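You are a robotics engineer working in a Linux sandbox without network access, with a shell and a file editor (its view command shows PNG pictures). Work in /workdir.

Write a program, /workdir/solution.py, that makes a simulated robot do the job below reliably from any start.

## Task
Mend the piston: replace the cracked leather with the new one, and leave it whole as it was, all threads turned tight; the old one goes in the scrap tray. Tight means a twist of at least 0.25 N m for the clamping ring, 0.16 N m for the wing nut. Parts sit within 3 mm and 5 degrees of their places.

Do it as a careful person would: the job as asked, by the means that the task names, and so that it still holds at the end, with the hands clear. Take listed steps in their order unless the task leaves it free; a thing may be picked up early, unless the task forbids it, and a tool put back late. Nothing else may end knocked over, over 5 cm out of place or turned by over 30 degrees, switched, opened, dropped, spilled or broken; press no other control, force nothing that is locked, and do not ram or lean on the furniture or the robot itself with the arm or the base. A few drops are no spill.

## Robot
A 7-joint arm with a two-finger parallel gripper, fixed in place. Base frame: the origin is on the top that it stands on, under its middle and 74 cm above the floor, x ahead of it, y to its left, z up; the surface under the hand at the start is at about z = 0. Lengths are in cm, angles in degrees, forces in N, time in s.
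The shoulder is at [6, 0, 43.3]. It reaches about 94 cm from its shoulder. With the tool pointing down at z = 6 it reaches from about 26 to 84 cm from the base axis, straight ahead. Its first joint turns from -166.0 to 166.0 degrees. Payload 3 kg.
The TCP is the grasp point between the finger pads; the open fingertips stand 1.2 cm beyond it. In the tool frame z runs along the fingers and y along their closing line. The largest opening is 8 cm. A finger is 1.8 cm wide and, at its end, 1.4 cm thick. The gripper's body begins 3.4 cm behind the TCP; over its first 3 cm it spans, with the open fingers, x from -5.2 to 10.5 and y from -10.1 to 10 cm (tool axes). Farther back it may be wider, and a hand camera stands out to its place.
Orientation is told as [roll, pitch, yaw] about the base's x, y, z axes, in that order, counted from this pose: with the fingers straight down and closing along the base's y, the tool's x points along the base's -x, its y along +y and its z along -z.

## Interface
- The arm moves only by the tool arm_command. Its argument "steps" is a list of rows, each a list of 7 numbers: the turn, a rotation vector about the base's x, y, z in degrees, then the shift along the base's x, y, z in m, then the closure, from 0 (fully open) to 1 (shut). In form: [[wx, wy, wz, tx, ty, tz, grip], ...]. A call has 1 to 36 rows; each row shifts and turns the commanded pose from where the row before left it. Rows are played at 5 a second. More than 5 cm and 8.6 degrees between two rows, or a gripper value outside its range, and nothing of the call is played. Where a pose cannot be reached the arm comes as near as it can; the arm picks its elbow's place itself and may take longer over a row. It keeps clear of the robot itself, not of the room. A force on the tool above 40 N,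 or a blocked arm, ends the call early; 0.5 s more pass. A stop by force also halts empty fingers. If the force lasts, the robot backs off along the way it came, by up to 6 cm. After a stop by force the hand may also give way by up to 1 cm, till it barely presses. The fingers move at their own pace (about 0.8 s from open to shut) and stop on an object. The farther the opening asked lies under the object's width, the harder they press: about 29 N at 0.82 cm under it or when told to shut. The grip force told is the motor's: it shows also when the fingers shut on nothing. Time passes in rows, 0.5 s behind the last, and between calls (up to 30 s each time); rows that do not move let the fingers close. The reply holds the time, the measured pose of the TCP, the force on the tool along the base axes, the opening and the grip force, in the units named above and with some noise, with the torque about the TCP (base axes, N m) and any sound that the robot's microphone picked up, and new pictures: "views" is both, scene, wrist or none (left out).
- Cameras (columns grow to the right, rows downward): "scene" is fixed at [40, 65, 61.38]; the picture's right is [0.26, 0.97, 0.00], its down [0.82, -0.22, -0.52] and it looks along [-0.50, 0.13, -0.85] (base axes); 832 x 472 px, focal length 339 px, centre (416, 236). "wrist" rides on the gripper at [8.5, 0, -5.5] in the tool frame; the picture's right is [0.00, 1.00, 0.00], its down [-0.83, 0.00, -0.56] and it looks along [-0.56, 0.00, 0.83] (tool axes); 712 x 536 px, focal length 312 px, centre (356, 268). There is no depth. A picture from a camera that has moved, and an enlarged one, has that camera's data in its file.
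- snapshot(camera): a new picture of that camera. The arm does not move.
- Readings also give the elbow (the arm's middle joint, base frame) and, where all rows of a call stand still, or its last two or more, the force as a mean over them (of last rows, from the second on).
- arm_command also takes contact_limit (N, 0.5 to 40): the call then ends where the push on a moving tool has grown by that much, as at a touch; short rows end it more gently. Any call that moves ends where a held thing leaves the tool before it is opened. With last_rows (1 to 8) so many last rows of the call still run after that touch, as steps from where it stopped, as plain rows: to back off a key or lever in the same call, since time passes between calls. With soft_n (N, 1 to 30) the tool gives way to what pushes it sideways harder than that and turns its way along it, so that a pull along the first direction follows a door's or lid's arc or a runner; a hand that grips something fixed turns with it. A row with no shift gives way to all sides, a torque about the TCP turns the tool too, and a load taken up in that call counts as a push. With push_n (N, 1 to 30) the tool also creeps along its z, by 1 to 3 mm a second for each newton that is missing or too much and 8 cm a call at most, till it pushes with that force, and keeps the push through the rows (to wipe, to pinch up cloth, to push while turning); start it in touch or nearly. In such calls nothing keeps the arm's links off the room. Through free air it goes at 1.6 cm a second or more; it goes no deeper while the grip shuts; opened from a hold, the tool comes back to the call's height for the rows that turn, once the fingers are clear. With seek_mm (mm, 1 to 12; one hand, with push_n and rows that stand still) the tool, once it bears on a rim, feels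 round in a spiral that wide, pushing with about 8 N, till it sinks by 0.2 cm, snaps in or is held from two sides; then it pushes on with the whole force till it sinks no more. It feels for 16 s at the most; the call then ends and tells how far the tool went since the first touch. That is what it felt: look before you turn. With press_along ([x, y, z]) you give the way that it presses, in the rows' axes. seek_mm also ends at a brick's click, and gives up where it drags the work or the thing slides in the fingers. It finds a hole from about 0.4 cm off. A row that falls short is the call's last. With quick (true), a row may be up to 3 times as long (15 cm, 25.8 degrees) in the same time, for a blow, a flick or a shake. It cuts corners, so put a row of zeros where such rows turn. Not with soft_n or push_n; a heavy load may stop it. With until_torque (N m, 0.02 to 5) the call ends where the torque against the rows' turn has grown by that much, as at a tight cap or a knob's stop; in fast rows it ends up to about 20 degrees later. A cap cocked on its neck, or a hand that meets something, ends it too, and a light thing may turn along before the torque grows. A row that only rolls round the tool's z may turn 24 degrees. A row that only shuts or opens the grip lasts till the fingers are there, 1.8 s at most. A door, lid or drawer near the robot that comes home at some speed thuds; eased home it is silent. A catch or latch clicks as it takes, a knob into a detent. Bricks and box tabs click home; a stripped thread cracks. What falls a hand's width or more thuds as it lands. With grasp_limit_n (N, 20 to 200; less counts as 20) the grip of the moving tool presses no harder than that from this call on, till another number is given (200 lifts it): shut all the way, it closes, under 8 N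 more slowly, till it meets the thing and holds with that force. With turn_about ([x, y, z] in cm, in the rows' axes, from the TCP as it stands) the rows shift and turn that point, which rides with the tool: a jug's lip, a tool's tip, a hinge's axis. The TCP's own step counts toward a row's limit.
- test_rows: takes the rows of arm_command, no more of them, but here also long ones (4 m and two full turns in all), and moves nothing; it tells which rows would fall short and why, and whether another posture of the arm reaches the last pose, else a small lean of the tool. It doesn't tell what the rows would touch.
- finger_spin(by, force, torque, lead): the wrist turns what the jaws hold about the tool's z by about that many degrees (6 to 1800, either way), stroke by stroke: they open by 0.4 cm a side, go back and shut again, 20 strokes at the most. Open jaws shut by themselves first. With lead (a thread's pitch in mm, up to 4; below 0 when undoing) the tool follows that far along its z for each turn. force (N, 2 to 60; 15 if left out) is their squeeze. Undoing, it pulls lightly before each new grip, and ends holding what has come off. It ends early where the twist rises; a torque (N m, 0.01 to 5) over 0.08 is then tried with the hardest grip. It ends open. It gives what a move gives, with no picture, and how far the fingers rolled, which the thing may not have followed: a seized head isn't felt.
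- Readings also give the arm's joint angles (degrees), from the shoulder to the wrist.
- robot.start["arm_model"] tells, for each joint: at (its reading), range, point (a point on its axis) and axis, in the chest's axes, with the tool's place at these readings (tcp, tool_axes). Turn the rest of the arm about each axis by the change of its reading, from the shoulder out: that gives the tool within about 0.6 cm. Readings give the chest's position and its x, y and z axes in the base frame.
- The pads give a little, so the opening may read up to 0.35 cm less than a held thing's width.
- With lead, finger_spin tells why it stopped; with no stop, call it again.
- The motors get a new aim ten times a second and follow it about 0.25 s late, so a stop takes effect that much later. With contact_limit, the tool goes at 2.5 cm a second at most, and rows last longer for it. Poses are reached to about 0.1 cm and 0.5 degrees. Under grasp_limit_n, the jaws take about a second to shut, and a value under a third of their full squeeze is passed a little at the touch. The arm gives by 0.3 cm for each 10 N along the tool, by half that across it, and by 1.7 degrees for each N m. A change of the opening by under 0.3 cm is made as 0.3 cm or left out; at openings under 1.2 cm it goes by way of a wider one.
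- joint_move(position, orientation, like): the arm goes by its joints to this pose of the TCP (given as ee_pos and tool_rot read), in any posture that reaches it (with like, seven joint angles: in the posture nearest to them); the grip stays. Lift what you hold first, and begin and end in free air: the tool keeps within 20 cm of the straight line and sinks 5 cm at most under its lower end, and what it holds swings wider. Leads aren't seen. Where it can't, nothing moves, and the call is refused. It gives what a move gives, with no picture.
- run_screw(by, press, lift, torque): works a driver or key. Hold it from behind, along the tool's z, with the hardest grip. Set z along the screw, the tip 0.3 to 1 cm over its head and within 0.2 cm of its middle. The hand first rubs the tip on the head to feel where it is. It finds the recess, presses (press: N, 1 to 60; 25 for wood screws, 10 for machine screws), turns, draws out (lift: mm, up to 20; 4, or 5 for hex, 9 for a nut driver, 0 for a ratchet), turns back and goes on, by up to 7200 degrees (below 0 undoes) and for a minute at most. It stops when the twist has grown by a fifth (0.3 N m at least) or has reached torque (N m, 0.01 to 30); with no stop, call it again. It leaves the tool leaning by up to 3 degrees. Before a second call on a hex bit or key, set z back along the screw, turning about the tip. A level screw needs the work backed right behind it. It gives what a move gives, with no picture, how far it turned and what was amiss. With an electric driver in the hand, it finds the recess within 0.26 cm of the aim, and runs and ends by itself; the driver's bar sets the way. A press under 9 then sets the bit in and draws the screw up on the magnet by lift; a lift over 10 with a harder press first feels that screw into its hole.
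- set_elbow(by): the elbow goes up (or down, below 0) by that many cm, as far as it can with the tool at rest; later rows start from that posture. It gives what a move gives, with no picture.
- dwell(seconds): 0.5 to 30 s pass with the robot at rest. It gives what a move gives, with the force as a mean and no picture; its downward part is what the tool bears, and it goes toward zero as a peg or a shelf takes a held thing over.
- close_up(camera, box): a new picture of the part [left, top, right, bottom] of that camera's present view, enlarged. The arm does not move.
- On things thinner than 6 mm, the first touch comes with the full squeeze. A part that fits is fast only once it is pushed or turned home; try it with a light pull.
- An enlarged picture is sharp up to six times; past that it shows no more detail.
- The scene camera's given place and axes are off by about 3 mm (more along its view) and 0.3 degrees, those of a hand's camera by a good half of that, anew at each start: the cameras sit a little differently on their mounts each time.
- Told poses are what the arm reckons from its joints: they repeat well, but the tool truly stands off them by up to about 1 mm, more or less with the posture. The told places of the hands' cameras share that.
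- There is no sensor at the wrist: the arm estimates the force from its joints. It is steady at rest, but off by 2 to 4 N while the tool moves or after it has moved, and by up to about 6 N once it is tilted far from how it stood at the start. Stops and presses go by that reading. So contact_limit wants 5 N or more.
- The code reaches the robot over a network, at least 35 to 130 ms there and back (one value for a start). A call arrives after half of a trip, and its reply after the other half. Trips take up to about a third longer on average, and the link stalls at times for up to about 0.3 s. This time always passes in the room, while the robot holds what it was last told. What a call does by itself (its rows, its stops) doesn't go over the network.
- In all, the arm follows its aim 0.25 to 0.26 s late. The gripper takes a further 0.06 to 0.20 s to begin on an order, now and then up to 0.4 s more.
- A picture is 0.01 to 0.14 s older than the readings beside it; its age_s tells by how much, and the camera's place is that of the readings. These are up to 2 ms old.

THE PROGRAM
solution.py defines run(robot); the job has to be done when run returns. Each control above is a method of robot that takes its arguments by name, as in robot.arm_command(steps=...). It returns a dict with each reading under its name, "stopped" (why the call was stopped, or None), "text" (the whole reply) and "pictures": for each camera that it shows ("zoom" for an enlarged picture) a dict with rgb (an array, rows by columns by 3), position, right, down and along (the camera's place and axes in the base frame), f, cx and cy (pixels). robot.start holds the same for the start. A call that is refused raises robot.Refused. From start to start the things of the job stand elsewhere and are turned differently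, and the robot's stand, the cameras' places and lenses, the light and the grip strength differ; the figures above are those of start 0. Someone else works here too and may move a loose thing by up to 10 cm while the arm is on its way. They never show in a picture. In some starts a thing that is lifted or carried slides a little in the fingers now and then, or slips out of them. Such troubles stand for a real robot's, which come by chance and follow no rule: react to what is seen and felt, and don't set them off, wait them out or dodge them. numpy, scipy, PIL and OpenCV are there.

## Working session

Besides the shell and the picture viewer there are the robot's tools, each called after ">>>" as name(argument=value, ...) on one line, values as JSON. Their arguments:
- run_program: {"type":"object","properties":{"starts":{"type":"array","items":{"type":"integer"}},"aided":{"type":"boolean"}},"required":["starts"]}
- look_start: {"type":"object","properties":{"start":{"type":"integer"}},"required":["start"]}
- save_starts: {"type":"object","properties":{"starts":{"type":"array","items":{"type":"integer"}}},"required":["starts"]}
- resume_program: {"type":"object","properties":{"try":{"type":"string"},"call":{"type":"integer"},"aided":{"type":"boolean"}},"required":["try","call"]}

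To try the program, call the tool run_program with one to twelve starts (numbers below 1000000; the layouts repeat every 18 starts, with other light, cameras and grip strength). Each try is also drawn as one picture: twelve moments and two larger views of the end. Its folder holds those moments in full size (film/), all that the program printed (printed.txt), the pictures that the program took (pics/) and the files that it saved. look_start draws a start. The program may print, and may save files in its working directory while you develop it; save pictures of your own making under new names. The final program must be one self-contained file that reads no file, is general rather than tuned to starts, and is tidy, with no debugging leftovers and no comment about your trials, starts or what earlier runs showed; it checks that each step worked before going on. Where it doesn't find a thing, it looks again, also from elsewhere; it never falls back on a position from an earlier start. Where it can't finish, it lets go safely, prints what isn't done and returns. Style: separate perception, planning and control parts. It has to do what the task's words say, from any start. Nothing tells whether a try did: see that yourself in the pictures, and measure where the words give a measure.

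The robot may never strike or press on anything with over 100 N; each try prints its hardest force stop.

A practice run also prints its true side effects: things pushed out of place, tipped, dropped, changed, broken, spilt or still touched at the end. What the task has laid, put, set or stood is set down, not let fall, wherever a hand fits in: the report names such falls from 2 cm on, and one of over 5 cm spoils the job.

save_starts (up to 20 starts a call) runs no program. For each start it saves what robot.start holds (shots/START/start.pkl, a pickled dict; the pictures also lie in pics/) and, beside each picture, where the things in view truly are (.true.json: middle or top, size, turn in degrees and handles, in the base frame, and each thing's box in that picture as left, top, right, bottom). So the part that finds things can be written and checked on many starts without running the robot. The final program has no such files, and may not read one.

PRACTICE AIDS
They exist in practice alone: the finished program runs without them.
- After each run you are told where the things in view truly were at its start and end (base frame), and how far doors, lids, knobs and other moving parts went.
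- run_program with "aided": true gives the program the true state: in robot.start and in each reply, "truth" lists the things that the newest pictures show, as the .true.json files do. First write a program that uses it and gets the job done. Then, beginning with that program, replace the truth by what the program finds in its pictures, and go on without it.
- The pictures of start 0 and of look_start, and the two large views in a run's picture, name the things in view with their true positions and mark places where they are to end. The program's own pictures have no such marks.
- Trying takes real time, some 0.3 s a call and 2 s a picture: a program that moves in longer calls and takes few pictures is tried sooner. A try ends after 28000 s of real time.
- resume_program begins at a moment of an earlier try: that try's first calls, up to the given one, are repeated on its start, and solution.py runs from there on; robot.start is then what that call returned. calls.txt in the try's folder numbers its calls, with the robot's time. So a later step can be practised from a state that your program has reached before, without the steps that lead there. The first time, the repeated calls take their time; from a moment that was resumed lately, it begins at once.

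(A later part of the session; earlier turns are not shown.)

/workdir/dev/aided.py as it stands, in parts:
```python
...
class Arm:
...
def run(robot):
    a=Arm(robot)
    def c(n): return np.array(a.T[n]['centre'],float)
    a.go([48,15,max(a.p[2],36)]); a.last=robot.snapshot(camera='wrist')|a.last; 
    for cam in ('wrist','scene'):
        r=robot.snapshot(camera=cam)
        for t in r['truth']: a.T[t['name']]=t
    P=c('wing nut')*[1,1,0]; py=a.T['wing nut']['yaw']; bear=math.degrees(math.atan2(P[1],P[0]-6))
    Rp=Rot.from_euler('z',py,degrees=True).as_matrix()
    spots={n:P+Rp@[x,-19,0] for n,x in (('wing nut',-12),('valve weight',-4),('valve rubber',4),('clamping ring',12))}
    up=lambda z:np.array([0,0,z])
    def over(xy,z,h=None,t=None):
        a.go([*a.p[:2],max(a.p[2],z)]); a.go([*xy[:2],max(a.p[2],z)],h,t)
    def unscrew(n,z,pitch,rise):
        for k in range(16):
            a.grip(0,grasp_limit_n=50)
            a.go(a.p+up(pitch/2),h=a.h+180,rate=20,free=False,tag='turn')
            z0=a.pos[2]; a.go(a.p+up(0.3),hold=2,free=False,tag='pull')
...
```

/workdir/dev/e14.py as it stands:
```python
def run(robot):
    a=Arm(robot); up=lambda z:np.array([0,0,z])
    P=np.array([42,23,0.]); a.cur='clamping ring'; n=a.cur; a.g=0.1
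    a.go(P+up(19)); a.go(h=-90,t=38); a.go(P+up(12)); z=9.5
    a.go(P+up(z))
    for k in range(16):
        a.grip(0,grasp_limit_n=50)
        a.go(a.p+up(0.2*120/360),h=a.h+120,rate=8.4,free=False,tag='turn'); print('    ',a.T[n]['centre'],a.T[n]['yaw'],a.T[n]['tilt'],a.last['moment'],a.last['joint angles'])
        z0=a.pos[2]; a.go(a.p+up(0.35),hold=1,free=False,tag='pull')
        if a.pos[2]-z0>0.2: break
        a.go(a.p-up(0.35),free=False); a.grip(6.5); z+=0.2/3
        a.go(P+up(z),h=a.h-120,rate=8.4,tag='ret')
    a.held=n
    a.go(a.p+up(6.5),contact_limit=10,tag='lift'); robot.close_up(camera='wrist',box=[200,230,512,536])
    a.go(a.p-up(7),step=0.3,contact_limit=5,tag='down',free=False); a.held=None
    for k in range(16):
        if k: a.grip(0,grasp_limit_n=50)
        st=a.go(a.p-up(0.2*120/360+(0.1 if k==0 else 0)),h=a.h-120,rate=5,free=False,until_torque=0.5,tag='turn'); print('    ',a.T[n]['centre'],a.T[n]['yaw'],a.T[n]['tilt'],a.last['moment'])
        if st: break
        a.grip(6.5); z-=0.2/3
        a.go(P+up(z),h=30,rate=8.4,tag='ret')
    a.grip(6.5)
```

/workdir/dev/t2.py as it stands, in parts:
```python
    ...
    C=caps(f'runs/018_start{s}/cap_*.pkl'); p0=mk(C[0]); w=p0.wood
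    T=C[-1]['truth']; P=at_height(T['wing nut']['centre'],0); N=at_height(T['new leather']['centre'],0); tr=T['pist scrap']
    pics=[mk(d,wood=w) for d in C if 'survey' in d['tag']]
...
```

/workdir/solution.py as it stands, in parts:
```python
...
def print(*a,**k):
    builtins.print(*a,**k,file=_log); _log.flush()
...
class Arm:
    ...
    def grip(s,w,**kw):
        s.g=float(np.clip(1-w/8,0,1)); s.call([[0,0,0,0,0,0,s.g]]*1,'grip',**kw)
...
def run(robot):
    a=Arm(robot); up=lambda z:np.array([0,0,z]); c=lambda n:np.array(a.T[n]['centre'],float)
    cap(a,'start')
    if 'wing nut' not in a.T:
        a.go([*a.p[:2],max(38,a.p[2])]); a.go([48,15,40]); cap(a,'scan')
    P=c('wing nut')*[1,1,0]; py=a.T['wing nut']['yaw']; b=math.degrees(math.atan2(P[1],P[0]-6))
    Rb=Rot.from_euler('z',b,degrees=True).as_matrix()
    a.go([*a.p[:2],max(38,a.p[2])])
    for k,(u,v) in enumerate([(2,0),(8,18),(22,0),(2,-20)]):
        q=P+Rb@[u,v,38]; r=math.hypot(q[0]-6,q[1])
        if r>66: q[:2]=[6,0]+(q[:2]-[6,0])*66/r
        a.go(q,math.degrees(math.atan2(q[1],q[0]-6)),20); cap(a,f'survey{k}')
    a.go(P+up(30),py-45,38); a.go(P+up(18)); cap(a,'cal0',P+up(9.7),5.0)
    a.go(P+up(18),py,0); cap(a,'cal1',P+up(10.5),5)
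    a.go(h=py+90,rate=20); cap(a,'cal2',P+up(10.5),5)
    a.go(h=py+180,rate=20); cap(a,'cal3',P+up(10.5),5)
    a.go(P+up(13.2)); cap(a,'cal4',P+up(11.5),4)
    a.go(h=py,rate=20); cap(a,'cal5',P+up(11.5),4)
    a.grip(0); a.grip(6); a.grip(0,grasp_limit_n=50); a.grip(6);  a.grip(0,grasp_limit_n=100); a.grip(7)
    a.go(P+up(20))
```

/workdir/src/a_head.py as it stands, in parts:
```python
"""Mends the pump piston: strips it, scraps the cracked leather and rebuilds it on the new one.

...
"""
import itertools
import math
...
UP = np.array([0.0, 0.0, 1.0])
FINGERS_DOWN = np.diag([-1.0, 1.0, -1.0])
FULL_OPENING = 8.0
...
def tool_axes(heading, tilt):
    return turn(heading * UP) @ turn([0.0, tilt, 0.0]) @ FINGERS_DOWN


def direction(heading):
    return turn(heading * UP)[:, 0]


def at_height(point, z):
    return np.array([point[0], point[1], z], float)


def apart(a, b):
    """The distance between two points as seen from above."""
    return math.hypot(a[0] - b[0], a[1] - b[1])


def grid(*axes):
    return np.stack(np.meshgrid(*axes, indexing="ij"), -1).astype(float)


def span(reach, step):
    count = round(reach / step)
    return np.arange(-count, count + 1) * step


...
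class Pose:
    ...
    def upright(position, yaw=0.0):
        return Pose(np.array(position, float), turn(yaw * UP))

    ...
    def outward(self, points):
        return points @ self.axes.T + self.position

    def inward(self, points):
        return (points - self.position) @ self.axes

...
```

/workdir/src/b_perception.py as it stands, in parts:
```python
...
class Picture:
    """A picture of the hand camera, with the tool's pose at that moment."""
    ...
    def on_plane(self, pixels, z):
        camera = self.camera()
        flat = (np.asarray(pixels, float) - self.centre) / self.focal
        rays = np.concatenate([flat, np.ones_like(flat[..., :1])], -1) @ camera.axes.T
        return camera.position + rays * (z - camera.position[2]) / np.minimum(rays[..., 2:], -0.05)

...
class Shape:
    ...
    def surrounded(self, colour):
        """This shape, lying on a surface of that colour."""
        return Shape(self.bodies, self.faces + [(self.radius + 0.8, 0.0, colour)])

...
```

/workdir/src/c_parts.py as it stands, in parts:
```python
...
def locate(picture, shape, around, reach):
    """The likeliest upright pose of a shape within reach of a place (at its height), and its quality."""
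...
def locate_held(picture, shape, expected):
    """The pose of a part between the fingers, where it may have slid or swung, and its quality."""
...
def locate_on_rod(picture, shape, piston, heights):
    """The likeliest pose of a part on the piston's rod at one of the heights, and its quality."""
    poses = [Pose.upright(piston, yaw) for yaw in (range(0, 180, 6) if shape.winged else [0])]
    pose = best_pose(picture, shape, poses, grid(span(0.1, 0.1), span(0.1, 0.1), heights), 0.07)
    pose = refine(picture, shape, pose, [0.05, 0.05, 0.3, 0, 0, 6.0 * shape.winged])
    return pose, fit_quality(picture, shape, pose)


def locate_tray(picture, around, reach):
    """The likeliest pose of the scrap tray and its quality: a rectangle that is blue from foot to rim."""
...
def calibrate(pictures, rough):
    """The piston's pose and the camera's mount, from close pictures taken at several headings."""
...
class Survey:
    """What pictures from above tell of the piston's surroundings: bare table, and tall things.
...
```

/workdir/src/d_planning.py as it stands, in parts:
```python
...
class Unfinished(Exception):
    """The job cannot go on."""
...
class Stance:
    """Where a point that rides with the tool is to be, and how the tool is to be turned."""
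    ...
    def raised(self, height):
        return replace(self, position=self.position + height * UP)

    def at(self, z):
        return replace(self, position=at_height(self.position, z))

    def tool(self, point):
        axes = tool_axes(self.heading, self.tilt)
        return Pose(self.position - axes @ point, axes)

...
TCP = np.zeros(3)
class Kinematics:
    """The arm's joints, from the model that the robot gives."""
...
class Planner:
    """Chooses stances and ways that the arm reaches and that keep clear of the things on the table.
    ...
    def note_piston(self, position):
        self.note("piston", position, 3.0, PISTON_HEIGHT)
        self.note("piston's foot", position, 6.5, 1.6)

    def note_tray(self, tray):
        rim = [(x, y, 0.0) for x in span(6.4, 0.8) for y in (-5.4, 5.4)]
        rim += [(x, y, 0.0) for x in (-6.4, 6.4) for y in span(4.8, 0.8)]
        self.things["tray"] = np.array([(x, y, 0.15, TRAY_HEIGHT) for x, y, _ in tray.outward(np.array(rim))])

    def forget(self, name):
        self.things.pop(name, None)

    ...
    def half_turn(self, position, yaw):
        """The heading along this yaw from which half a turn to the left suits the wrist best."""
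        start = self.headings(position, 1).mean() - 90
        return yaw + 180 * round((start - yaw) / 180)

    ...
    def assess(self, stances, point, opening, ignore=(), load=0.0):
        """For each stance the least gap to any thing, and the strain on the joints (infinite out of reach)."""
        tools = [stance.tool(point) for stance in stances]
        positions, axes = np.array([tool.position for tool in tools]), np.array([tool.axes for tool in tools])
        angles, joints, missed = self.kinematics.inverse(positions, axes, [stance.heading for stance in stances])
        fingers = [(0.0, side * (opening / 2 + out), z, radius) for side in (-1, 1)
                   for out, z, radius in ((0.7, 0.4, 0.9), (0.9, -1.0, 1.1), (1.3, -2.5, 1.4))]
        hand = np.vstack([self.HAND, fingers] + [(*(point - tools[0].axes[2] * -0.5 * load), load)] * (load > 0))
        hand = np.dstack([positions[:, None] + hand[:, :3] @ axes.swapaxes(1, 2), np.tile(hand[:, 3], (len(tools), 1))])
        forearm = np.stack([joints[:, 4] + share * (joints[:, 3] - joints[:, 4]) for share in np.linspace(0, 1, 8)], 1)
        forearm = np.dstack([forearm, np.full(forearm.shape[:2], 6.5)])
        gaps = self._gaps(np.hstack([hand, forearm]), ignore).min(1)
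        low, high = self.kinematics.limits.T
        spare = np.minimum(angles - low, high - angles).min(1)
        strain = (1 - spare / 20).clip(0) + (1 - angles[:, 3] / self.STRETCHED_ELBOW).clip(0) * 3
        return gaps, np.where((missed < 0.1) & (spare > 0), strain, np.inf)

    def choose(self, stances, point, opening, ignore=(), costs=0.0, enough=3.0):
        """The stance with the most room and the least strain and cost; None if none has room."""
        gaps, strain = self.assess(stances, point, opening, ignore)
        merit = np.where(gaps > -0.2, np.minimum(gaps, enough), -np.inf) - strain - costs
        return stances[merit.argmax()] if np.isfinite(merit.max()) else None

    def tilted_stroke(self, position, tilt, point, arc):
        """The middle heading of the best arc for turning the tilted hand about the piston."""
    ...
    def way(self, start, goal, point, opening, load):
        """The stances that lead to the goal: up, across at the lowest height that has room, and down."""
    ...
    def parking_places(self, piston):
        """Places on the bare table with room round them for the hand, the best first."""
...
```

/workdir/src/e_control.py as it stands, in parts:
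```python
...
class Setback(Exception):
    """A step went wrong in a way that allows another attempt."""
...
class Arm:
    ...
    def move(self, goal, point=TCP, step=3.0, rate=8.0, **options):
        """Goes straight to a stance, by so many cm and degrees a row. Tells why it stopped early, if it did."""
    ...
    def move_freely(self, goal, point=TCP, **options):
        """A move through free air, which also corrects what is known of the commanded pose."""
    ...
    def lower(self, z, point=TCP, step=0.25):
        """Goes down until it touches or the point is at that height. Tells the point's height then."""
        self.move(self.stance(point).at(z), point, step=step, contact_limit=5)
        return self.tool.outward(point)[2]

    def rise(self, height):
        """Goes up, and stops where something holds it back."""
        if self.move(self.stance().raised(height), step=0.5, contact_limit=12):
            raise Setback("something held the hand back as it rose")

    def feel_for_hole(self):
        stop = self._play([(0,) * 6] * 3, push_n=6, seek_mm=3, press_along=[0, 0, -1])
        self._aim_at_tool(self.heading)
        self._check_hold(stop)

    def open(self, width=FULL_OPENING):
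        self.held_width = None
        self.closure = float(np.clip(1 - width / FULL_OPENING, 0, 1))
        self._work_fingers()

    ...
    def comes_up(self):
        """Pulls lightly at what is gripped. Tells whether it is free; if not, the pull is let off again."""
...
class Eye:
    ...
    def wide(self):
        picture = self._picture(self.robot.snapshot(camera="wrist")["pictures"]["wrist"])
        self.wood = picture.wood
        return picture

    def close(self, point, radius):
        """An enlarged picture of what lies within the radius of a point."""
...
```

```bash
cd /workdir; cat > src/f_job.py <<'E'

# ----------------------------------------------------------------------------------------------
# The job
# ----------------------------------------------------------------------------------------------

@dataclass(frozen=True)
class Thread:
    pitch: float
    entry: float        # height of the part's underside where the thread takes
    arc: float          # turn of one stroke
    rate: float         # degrees a row while it runs freely
    twist: float        # what it is tightened to: the twist asked, and a margin for the reading

    @property
    def lead(self):
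        return self.pitch * self.arc / 360


@dataclass(frozen=True, eq=False)
class Part:
    name: str
    shape: Shape
    seat: float         # height of its underside on the finished piston
    width: float        # opening of the fingers that hold it
    grip: float         # height of the TCP over its underside
    tilt: float = 0.0   # a tilted hand lets the rod pass in front of the palm
    setback: float = 0.0
    thread: Thread = None
    lowest: float = 0.0  # below this height it is gripped higher up, clear of what is round it

    @property
    def point(self):
        """The middle of its underside in the tool's frame, when it is held."""
        return np.array([-self.setback, 0.0, -self.grip]) @ tool_axes(0.0, self.tilt)

    @property
    def clear_width(self):
        return min(2 * self.shape.radius + 1.7, FULL_OPENING)


NUT = Part("wing nut", NUT_SHAPE, 11.8, 1.95, 1.4, thread=Thread(0.15, 12.7, 180.0, 18.0, 0.45))
WEIGHT = Part("valve weight", WEIGHT_SHAPE, 9.7, 4.0, 1.4)
RUBBER = Part("valve rubber", RUBBER_SHAPE, 9.2, 5.3, 1.25)
RING = Part("clamping ring", RING_SHAPE, 6.4, 4.85, 2.3, 40.0, 0.1, Thread(0.2, 7.2, 90.0, 8.0, 0.55), lowest=7.2)
OLD_LEATHER = Part("cracked leather", OLD_LEATHER_SHAPE, 6.0, 5.65, 1.8, 40.0, 0.3)
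NEW_LEATHER = replace(OLD_LEATHER, name="new leather", shape=NEW_LEATHER_SHAPE)

ROD_TOP = 13.4
OVER_ROD = ROD_TOP + 0.8
OVERVIEW = 38.0
SURE = 0.6
ATTEMPTS = 6


class Job:
    """The steps of the repair. Each starts from what it sees, so it can be tried again."""

    def __init__(self, robot):
        self.kinematics = Kinematics(robot.start)
        self.arm = Arm(robot, self.kinematics)
        self.eye = Eye(robot, self.arm)
        self.planner = Planner(self.kinematics)
        self.piston = self.tray = self.carried = self.lean_heading = None
        self.lying = {}

    def steps(self):
        steps = [("find the piston, the tray and the new leather", self.look_over, ())]
        steps += [(f"take off the {part.name}", self.take_off, (part,)) for part in (NUT, WEIGHT, RUBBER, RING)]
        steps += [("put the cracked leather in the scrap tray", self.scrap, (OLD_LEATHER,))]
        steps += [(f"fit the {part.name}", self.fit, (part,)) for part in (NEW_LEATHER, RING, RUBBER, WEIGHT, NUT)]
        return steps + [("clear the hand", self.withdraw, ())]

    def attempt(self, step, arguments):
        trouble = None
        for _ in range(ATTEMPTS):
            try:
                if trouble:
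                    self.free_hand()
                return step(*arguments)
            except Setback as setback:
                trouble = setback
        raise Unfinished(str(trouble))

    # Moving about

    def travel(self, goal, point=TCP):
        load = self.carried.shape.radius if self.carried else 0.0
        for stance in self.planner.way(self.arm.stance(point), goal, point, self.arm.opening, load):
            here = self.arm.stance(point)
            if stance is goal or np.linalg.norm(stance.position - here.position) > 0.5:
                self.arm.move_freely(stance, point)

    def rise_clear(self, z):
        height = z - self.arm.stance().position[2]
        if height > 0:
            self.arm.rise(height)

    def near_rod(self):
        return self.piston is not None and apart(self.arm.tool.position, self.piston.position) < 6

    def free_hand(self):
        """Sets down what is carried, lets go of anything else and lifts the hand off it."""
        part = self.carried if self.arm.held_width else None
        self.carried = part
        if part:
            self.rise_clear(part.grip + (OVER_ROD if self.near_rod() else 4.0))
            self.park(part)
        else:
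            self.arm.open(FULL_OPENING if self.near_rod() else min(self.arm.opening + 1.0, FULL_OPENING))
            self.rise_clear(17.0 if self.near_rod() else 7.0)

    def withdraw(self):
        self.rise_clear(17.0)
        self.arm.move_freely(self.arm.stance().at(30.0))

    # Looking

    def view(self, place, z=OVERVIEW):
        """A wide picture from above a place, or from as near to it as the arm comes with ease."""
        bearing = self.kinematics.bearing(place)
        reach = np.clip(apart(place, self.kinematics.shoulder), 36.0, 66.0)
        self.travel(Stance(at_height(self.kinematics.shoulder + reach * direction(bearing), z), bearing, 20.0))
        return self.eye.wide()

    def viewpoints(self, piston):
        ahead = Pose.upright(piston, self.kinematics.bearing(piston))
        return ahead.outward(np.array([(2.0, 0, 0), (8, 18, 0), (22, 0, 0), (2, -20, 0)]))

    def views(self, first=None):
        """Pictures from above the place where a thing was, then from all round the piston."""
        if first is not None:
            yield self.view(first, 26.0)
        for place in self.viewpoints(self.piston.position):
            yield self.view(place)

    def find_piston(self):
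        scan = (self.view(self.kinematics.shoulder + 42 * direction(bearing)) for bearing in (20, 65, -25, -70, 110))
        for picture in itertools.chain([self.eye.first], scan):
            pose, quality = locate(picture, PISTON, picture.on_plane(picture.centre * (1, 0.75), 0.0), 50)
            if quality > SURE:
                picture = self.view(self.viewpoints(pose.position)[0])
                pose, quality = locate(picture, PISTON, pose.position, 6)
                if quality > SURE:
                    return pose, picture
        raise Setback("the piston is not to be seen")

    def find_tray(self, pictures):
        for picture in pictures:
            tray, quality = locate_tray(picture, picture.on_plane(picture.centre, 0.0), 36)
            if quality > 0.7:
                self.tray = tray
                self.planner.note_tray(tray)
                return
        raise Setback("the scrap tray is not to be seen")

    def find(self, part, pictures):
        for picture in pictures:
            pose, quality = locate(picture, part.shape.surrounded(WOOD), picture.on_plane(picture.centre, 0.0), 30)
            if quality > SURE:
                return self.note(part, pose)
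        raise Setback(f"the {part.name} is not to be seen")

    def note(self, part, pose):
        self.lying[part] = pose
        self.planner.note(part.name, pose.position, part.shape.radius, part.shape.height)

    def look_over(self):
        self.piston, picture = self.find_piston()
        self.planner.note_piston(self.piston.position)
        pictures = [picture] + [self.view(place) for place in self.viewpoints(self.piston.position)[1:]]
        self.planner.survey = Survey(pictures, self.piston.position)
        self.find_tray(itertools.chain(pictures, self.views()))
        self.find(NEW_LEATHER, itertools.chain(pictures, self.views()))
        self.lean_heading = self.planner.tilted_stroke(self.on_axis(RING.lowest), RING.tilt, RING.point,
                                                       RING.thread.arc + 40) + 20
        self.measure_piston()

    def measure_piston(self):
        """Finds the piston's axis, the way its wings stand, and how the camera sits on the hand."""
        def picture_from(z, heading, tilt):
            self.travel(Stance(self.on_axis(z), heading, tilt))
            return self.eye.close(self.on_axis(10.7), 4.8)

        pictures = [picture_from(18.0, self.lean_heading, RING.tilt)]
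        self.piston, quality = locate(pictures[0], STACK, self.piston.position, 1.5)
        if quality < SURE:
            raise Setback("the piston does not look as it should")
        start = self.planner.half_turn(self.piston.position, self.piston.yaw)
        pictures += [picture_from(z, start + turned, 0.0) for z, turned in ((16.5, 180), (18.0, 90), (16.5, 0))]
        self.arm.lower(13.4, step=0.5)
        pictures.append(self.eye.close(self.on_axis(11.5), 4.0))
        self.rise_clear(16.5)
        self.piston, self.eye.mount = calibrate(pictures, self.piston)

    def on_axis(self, z):
        return self.piston.position + z * UP

    def on_rod(self, part):
        """The part's pose, if it is seen on the piston's rod."""
        self.travel(Stance(self.on_axis(17.0), self.arm.heading if self.near_rod() else self.lean_heading, 0.0))
        top = part.thread.entry + 0.2 if part.thread else part.seat + 0.4
        picture = self.eye.close(self.on_axis(part.seat + 1.0), 4.5)
        pose, quality = locate_on_rod(picture, part.shape, self.piston.position, np.arange(part.seat - 0.3, top, 0.06))
        return pose if quality > SURE else None

    def held_point(self, part):
        """Where the middle of the carried part's underside is in the tool's frame, and how far the part leans."""
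        expected = Pose.upright(self.arm.tool.outward(part.point), self.arm.heading)
        picture = self.eye.close(expected.outward(part.shape.middle), part.shape.radius + 1.2)
        pose, quality = locate_held(picture, part.shape, expected)
        return (self.arm.tool.inward(pose.position), pose.lean) if quality > 0.5 else (part.point, 0.0)

    # Taking parts off the piston and putting them on

    def stroke_stance(self, part, pose, screwing_on):
        """The stance in which the hand takes hold of a part that is on the rod."""
        if part.tilt:
            heading = self.lean_heading - (part.thread.arc / 2 if part.thread else 0.0)
        else:
            heading = self.planner.half_turn(pose.position, pose.yaw if part.shape.winged else self.piston.yaw)
        if screwing_on and part.thread:
            heading += part.thread.arc
        return Stance(self.on_axis(max(pose.position[2] - self.piston.position[2], part.lowest)), heading, part.tilt)

    def take_hold(self, part, stance):
        self.arm.open(part.clear_width)
        self.travel(stance.at(OVER_ROD + 0.6), part.point)
        if self.arm.lower(stance.position[2], part.point, step=0.5) > stance.position[2] + 0.3:
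            raise Setback(f"the hand met something on its way to the {part.name}")
        self.arm.move_freely(stance, part.point)
        self.close_on(part)

    def close_on(self, part):
        if not self.arm.grip(part.width):
            raise Setback(f"the fingers did not get hold of the {part.name}")

    def regrip(self, part, z, heading):
        self.arm.open(part.clear_width)
        self.arm.move_freely(Stance(self.on_axis(max(z, part.lowest)), heading, part.tilt), part.point,
                             rate=part.thread.rate)
        zero = self.arm.twist
        self.close_on(part)
        return zero

    def lift_off(self, part, pose):
        self.take_hold(part, self.stroke_stance(part, pose, False))
        if part.thread:
            self.unscrew(part, pose.position[2])
        self.carried = part
        self.rise_clear(OVER_ROD + part.grip + 0.4)

    def unscrew(self, part, z):
        thread, start = part.thread, self.arm.heading
        while z < thread.entry + 6 * thread.lead:
            stance = self.arm.stance(part.point)
            if self.arm.move(replace(stance.raised(thread.lead), heading=start + thread.arc), part.point,
                             rate=thread.rate):
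                raise Setback(f"the {part.name} does not turn")
            if self.arm.comes_up():
                return
            z += thread.lead
            self.regrip(part, min(z, thread.entry), start)
        raise Setback(f"the {part.name} does not come off")

    def slide_on(self, part):
        """Brings the carried part down the rod as far as it goes without turning."""
        rest = self.on_axis(part.thread.entry if part.thread else part.seat)
        stance = self.stroke_stance(part, Pose(rest, self.piston.axes), True).at(OVER_ROD + 0.4)
        self.travel(stance, part.point)
        for _ in range(2):
            point, lean = self.held_point(part)
            if lean > 5 or np.linalg.norm(point - part.point) > 0.7:
                raise Setback(f"the {part.name} sits badly in the fingers")
            self.arm.move_freely(stance.at(OVER_ROD), point)
            for _ in range(4):
                if self.arm.lower(rest[2] - 0.8, point) < rest[2] + 0.3:
                    return
                self.arm.feel_for_hole()
            self.rise_clear(OVER_ROD + part.grip + 0.4)
            self.arm.move_freely(stance, part.point)
        raise Setback(f"the {part.name} does not go over the rod")

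    def screw_down(self, part, z):
        """Turns the gripped part down its thread, from this height, until it is tight."""
        thread, zero = part.thread, self.arm.twist
        end, press = self.arm.heading - thread.arc, 0.1
        while z > part.seat - 6 * thread.lead:
            rate = thread.rate if z > part.seat + 2.5 * thread.lead else 3.0
            while self.arm.heading > end + 1:
                stance = self.arm.stance(part.point)
                drop = thread.pitch * (stance.heading - end) / 360 + press
                goal = replace(stance.raised(-drop), heading=end)
                if self.arm.move(goal, part.point, rate=rate, until_torque=0.45) and self.tighten(part, zero):
                    return
            if press and self.arm.comes_up():
                self.carried = part
                raise Setback(f"the {part.name} has not taken its thread")
            z, press = z - thread.lead, 0.0
            zero = self.regrip(part, max(z, part.seat), self.arm.heading + thread.arc)
        raise Setback(f"the {part.name} does not come tight")

    def tighten(self, part, zero):
        """Turns on in small steps. Tells whether the twist, read at rest, came up to the mark twice."""
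        reached = 0
        for _ in range(36):
            stance = self.arm.stance(part.point)
            self.arm.move(replace(stance, heading=stance.heading - (0.5 if reached else 1.0)), part.point)
            reached += self.arm.twist - zero > part.thread.twist
            if reached == 2:
                return True
        return False

    # Parts on the table

    def table_stance(self, part, pose):
        headings = self.planner.headings(pose.position, 7.5)
        if part.shape.winged:
            headings = [yaw for yaw in pose.yaw + span(360, 180) if headings[0] - 10 <= yaw <= headings[-1] + 10]
        stances = [Stance(pose.position, heading, part.tilt) for heading in headings]
        return self.planner.choose(stances, part.point, part.clear_width, (part.name,),
                                   0.002 * np.abs(np.array(headings) - self.lean_heading))

    def park(self, part):
        for place in self.planner.parking_places(self.piston.position)[:60:4]:
            stance = self.table_stance(part, Pose.upright(place, self.piston.yaw))
            if stance:
                break
        else:
            raise Unfinished(f"there is no room to put down the {part.name}")
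        self.travel(stance.raised(4.0), part.point)
        point, _ = self.held_point(part)
        if self.arm.lower(-1.0, point, step=0.3) > 0.8:
            self.planner.note(f"something at {place.round()}", place, 4.0, 3.0)
            raise Setback(f"something is in the way of the {part.name}")
        self.note(part, Pose.upright(at_height(self.arm.tool.outward(point), 0), stance.heading))
        self.release()
        self.arm.rise(4.0)

    def release(self, by=1.2):
        self.carried = None
        self.arm.open(min(self.arm.opening + by, FULL_OPENING))

    def pick_up(self, part):
        for _ in range(4):
            if part not in self.lying:
                self.find(part, self.views())
            stance = self.table_stance(part, self.lying[part])
            if not stance:
                raise Setback(f"the hand cannot get at the {part.name}")
            self.arm.open(part.clear_width)
            self.travel(stance.raised(4.0), part.point)
            picture = self.eye.close(stance.position + part.shape.middle, part.shape.radius + 2.0)
            pose, quality = locate(picture, part.shape, stance.position, 1.5)
            turned = (pose.yaw - stance.heading + 90) % 180 - 90 if part.shape.winged else 0.0
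            if quality > SURE:
                self.note(part, pose)
                if abs(turned) < 15:
                    break
            else:
                self.find(part, self.views(self.lying.pop(part).position))
        else:
            raise Setback(f"the {part.name} is never where it was seen")
        self.arm.move_freely(Stance(pose.position + 3.0 * UP, stance.heading + turned, part.tilt), part.point)
        if self.arm.lower(0.6, part.point, step=0.5) > 0.9 or self.arm.lower(0.0, part.point, step=0.2) > 0.25:
            raise Setback(f"the hand met something on its way to the {part.name}")
        self.close_on(part)
        self.carried = part
        self.planner.forget(part.name)
        del self.lying[part]
        self.arm.rise(3.5)

    def tray_stance(self, part):
        """A stance for laying the part in the tray; the hand is tilted less, to clear the tray's rim."""
        places = self.tray.outward(grid(span(2.4, 1.2), span(1.4, 1.4), [TRAY_FLOOR + 0.6]).reshape(-1, 3))
        stances = [Stance(place, heading, tilt) for place in places for tilt in (18.0, 24.0, 30.0)
                   for heading in self.planner.headings(place, 12)]
        costs = np.array([0.12 * apart(stance.position, self.tray.position) + 0.02 * (part.tilt - stance.tilt)
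                          + 0.001 * abs(stance.heading - self.lean_heading) for stance in stances])
        stance = self.planner.choose(stances, part.point, part.width + 0.7, (), costs, enough=1.0)
        if not stance:
            raise Setback("the hand cannot get at the scrap tray")
        return stance

    def lay_in_tray(self, part):
        stance = self.tray_stance(part)
        self.travel(replace(stance, position=stance.position + 9 * direction(stance.heading) + 15 * UP), part.point)
        self.find_tray(itertools.chain([self.eye.wide()], self.views(self.tray.position)))
        stance = self.tray_stance(part)
        self.travel(stance.raised(3.5), part.point)
        if self.arm.lower(-0.8, part.point, step=0.3) > stance.position[2] + 1.1:
            raise Setback("the hand met something over the scrap tray")
        self.release(0.6)
        self.arm.rise(5.0)

    def in_tray(self, part):
        self.find_tray(self.views(self.tray.position))
        picture = self.eye.close(self.tray.position, 10.0)
        pose, quality = locate(picture, part.shape, at_height(self.tray.position, TRAY_FLOOR), 4.5)
        return quality > SURE and (np.abs(self.tray.inward(pose.position)[:2]) < TRAY_HALF - 2.5).all()

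    # The steps

    def take_off(self, part):
        pose = self.on_rod(part)
        if pose:
            self.lift_off(part, pose)
            self.park(part)
        elif part not in self.lying:
            self.find(part, self.views())

    def scrap(self, part):
        pose = self.on_rod(part)
        if pose:
            self.lift_off(part, pose)
        elif self.in_tray(part):
            return
        else:
            self.pick_up(part)
        self.lay_in_tray(part)
        if not self.in_tray(part):
            raise Setback(f"the {part.name} is not in the tray")

    def fit(self, part):
        pose = None if part in self.lying else self.on_rod(part)
        if not pose:
            self.pick_up(part)
            self.slide_on(part)
            self.carried = None
        elif part.thread:
            self.take_hold(part, self.stroke_stance(part, pose, True))
        if part.thread:
            self.screw_down(part, pose.position[2] if pose else part.thread.entry)
        self.arm.open(part.clear_width)
        self.rise_clear(17.0)
        pose = self.on_rod(part)
        if not pose or abs(pose.position[2] - self.on_axis(part.seat)[2]) > 0.25:
            raise Setback(f"the {part.name} is not on its seat")


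def run(robot):
    job = Job(robot)
    steps = job.steps()
    for index, (_, step, arguments) in enumerate(steps):
        try:
            job.attempt(step, arguments)
        except (Unfinished, robot.Refused) as trouble:
            print(f"Stopped because {trouble}. Not done: " + "; ".join(name for name, _, _ in steps[index:]) + ".")
            with contextlib.suppress(Setback, Unfinished, robot.Refused):
                job.free_hand()
            return
    print("The piston has its new leather, and the cracked one is in the scrap tray.")
E
sed -i 's/^import itertools/import contextlib\nimport itertools/' src/a_head.py
python3 - <<'E'
s=open('/workdir/src/d_planning.py').read()
s=s.replace("[(*(point - tools[0].axes[2] * -0.5 * load), load)] * (load > 0))","[(*point, load)] * (load > 0))")
open('/workdir/src/d_planning.py','w').write(s)
E
cat > dev/hook.py <<'E'


# ---- development hook
import pickle as _pk, time as _time, traceback as _tb
_log=open('log.txt','w'); _T={}; _S=dict(n=0,call=0,job=None,shot=None)
def _p(*a): print(*a,file=_log); _log.flush()
def _r(x,n=2): return np.round(np.array(x,float),n).tolist()
def _tr(name):
    t=_T.get(name)
    return '' if not t or 'centre' not in t else f"{t['centre']} yaw {t.get('yaw')} tilt {t.get('tilt')}"
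class _Proxy:
    def __init__(s,r): s.r=r; s.start=r.start; s.Refused=r.Refused; s._truth(r.start)
    def _truth(s,rep):
        job=_S['job']
        for t in rep.get('truth',[]):
            o=_T.get(t['name']); c=lambda t:np.array(t.get('centre',t.get('top')),float)
            busy=job and job.arm.closure==1 and np.linalg.norm(c(t)-job.arm.tool.position)<25 and t['name']==_S.get('part')
            if o and not busy and np.linalg.norm(c(o)-c(t))>0.6: _p('  !!MOVED',t['name'],c(o),'->',c(t),'tilt',t.get('tilt'))
            _T[t['name']]=t
    def __getattr__(s,name):
        def f(**kw):
            rep=getattr(s.r,name)(**kw); _S['call']+=1; s._truth(rep)
            if 'ee_pos' in rep and name!='snapshot':
                import sys
                fr=sys._getframe(1); st=[]
                while fr and len(st)<4:
                    if fr.f_code.co_name not in ('_play','g','move','_work_fingers','attempt','run','_run'): st.append(fr.f_code.co_name)
                    fr=fr.f_back
                x=''; t=_T.get(_S.get('part'))
                if t and 'centre' in t and kw.get('steps') and kw['steps'][0][6]==1:
                    R=Rotation.from_euler('xyz',rep['tool_rot'],degrees=True).as_matrix()@FINGERS_DOWN
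                    x=f"held {_r(R.T@(np.array(t['centre'])-rep['ee_pos']))} z{t['centre'][2]} y{t['yaw']} t{t['tilt']}"
                snd=[l for l in rep['text'].split('\n') if 'sound' in l or 'heard' in l]
                _p(_S['call'],'<'.join(st[:3]),'t',rep['t'],rep['ee_pos'],rep['tool_rot'],'F',rep['contact_force'],'Mz',rep['moment'][2],'w',rep['gripper_width'],x,(rep['stopped'] or '')[8:70],*snd)
            else: _S['shot']=rep['pictures'].get('zoom') or rep['pictures'].get('wrist')
            return rep
        return f
_pinit=Picture.__init__
def _init(s,shot,tool,opening,mount,wood=None):
    _pinit(s,shot,tool,opening,mount,wood); s._src=(shot,opening,wood); s._truth=dict(_T); s._call=_S['call']
Picture.__init__=_init
def _wrap(name):
    fn=globals()[name]
    def g(picture,*a):
        t0=_time.process_time(); out=fn(picture,*a); pose,q=out[:2]
        nm='scrap tray' if name=='locate_tray' else next((p.name for p in (NUT,WEIGHT,RUBBER,RING,OLD_LEATHER,NEW_LEATHER) if hasattr(a[0],'faces') and p.shape.bodies==a[0].bodies and p.shape.faces==a[0].faces[:len(p.shape.faces)]),'piston')
        t=picture._truth.get(nm); e=''
        if t and 'centre' in t and nm!='scrap tray':
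            e=f"err {_r(pose.outward(UP*t['size'][2]/2)-t['centre'])} true tilt {t['tilt']} yaw {t['yaw']}"
        _p(f'  SEE {name} {nm} q {q:.2f} at {_r(pose.position)} yaw {pose.yaw:.0f} lean {pose.lean:.1f} {e} pic {picture._call} {_time.process_time()-t0:.1f}s')
        shot=dict(picture._src[0]); shot['rgb']=cv2.imencode('.png',shot['rgb'])[1]
        job=_S['job']
        _pk.dump(dict(tag=name,name=nm,pic=shot,tool=(picture.tool.position,picture.tool.axes),opening=picture._src[1],wood=picture._src[2],mount=picture.mount,truth=picture._truth,
                      found=(pose.position,pose.axes,q),piston=None if job.piston is None else job.piston.position,args=[(x.position,x.axes) if isinstance(x,Pose) else x for x in a if not isinstance(x,Shape)]),
                 open(f"cap_{picture._call:03d}_{name}_{nm.split()[-1] if 'leather' not in nm else nm.split()[0]}.pkl",'wb'))
        return out
    globals()[name]=g
for _n in [n for n in list(globals()) if n.startswith('locate')]: _wrap(_n)
_jinit=Job.__init__
def _ji(s,robot): _jinit(s,robot); _S['job']=s
Job.__init__=_ji
_att=Job.attempt
def _attempt(s,step,arguments):
    def g(*a):
        _S['part']=a[0].name if a else None; _p('STEP',step.__name__,_S['part'])
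        return step(*a)
    _att(s,g,arguments)
    if not arguments and s.piston: _p('  piston',_r(s.piston.position),round(s.piston.yaw,1),'mount',_r(s.eye.mount),'lean',s.lean_heading)
Job.attempt=_attempt
_sinit=Setback.__init__
def _si(s,*a):
    _sinit(s,*a); _p('  !!SETBACK',*a,_tr(_S.get('part'))); print('setback',_S['call'],*a)
Setback.__init__=_si
_run=run
def run(robot):
    try: _run(_Proxy(robot))
    except Exception: _p(_tb.format_exc()); print(_tb.format_exc()[-900:])
E
cat > build.sh <<'E'
#!/bin/bash
cd /workdir; cat src/[a-z]_*.py > solution.py
[ "$1" = final ] || cat dev/hook.py >> solution.py
python3 -c "import solution" && wc -l solution.py
E
chmod +x build.sh; ./build.sh
```

```text
1361 solution.py
```

>>> run_program(starts=[1], aided=true)

```text
start 1: the program ran to its end; ended at 173 s after 104 calls; force stops 0; side effects: pist nut is still touched; picture: runs/019_start1/film.png
truly, at the start (base frame, cm): new leather middle [70.6, 5.1, 0.9], turned -84.0 degrees; valve rubber middle [57.0, 13.0, 9.4], turned 0.0 degrees; valve weight middle [57.0, 13.0, 10.4], turned 0.0 degrees; clamping ring middle [57.0, 13.0, 7.8], turned 0.0 degrees; wing nut middle [57.0, 13.0, 13.0], turned 0.0 degrees; cracked leather middle [57.0, 13.0, 6.9], turned 0.0 degrees; pist scrap top [82.3, 13.6, 0.4], turned 104.0 degrees; leaflet middle [23.5, 42.8, 13.3], turned 0.0 degrees
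truly, at the end (base frame, cm): new leather middle [70.6, 5.1, 0.9], turned -84.0 degrees; valve rubber middle [57.0, 13.0, 9.4], turned 0.0 degrees; valve weight middle [57.0, 13.0, 10.4], turned 0.0 degrees; clamping ring middle [57.0, 13.0, 7.8], turned 0.0 degrees; wing nut middle [57.0, 13.0, 15.7], turned 1.0 degrees; cracked leather middle [57.0, 13.0, 6.9], turned 0.0 degrees; pist scrap top [82.3, 13.6, 0.4], turned 104.0 degrees; scrap tray middle [82.3, 13.6, 1.3], turned 104.0 degrees; parts rest middle [30.0, 10.0, 1.1], turned 0.0 degrees
 File "solution.py", line 1240, in take_off
    self.park(part)
    ~~~~~~~~~^^^^^^
  File "solution.py", line 1163, in park
    self.travel(stance.raised(4.0), part.point)
    ~~~~~~~~~~~^^^^^^^^^^^^^^^^^^^^^^^^^^^^^^^^
  File "solution.py", line 921, in travel
    for stance in self.planner.way(self.arm.stance(point), goal, point, self.arm.opening, load):
                  ~~~~~~~~~~~~~~~~^^^^^^^^^^^^^^^^^^^^^^^^^^^^^^^^^^^^^^^^^^^^^^^^^^^^^^^^^^^^^
  File "solution.py", line 662, in way
    gaps = self.assess(stances, point, opening, load=load)[0].reshape(len(heights), -1)
           ~~~~~~~~~~~^^^^^^^^^^^^^^^^^^^^^^^^^^^^^^^^^^^^
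  File "solution.py", line 631, in assess
    hand = np.vstack([self.HAND, fingers] + [(*point, load)] * (load > 0))
                                            ~~~~~~~~~~~~~~~~~^~~~~~~~~~~~
TypeError: can't multiply sequence by non-int of type 'numpy.bool'
```

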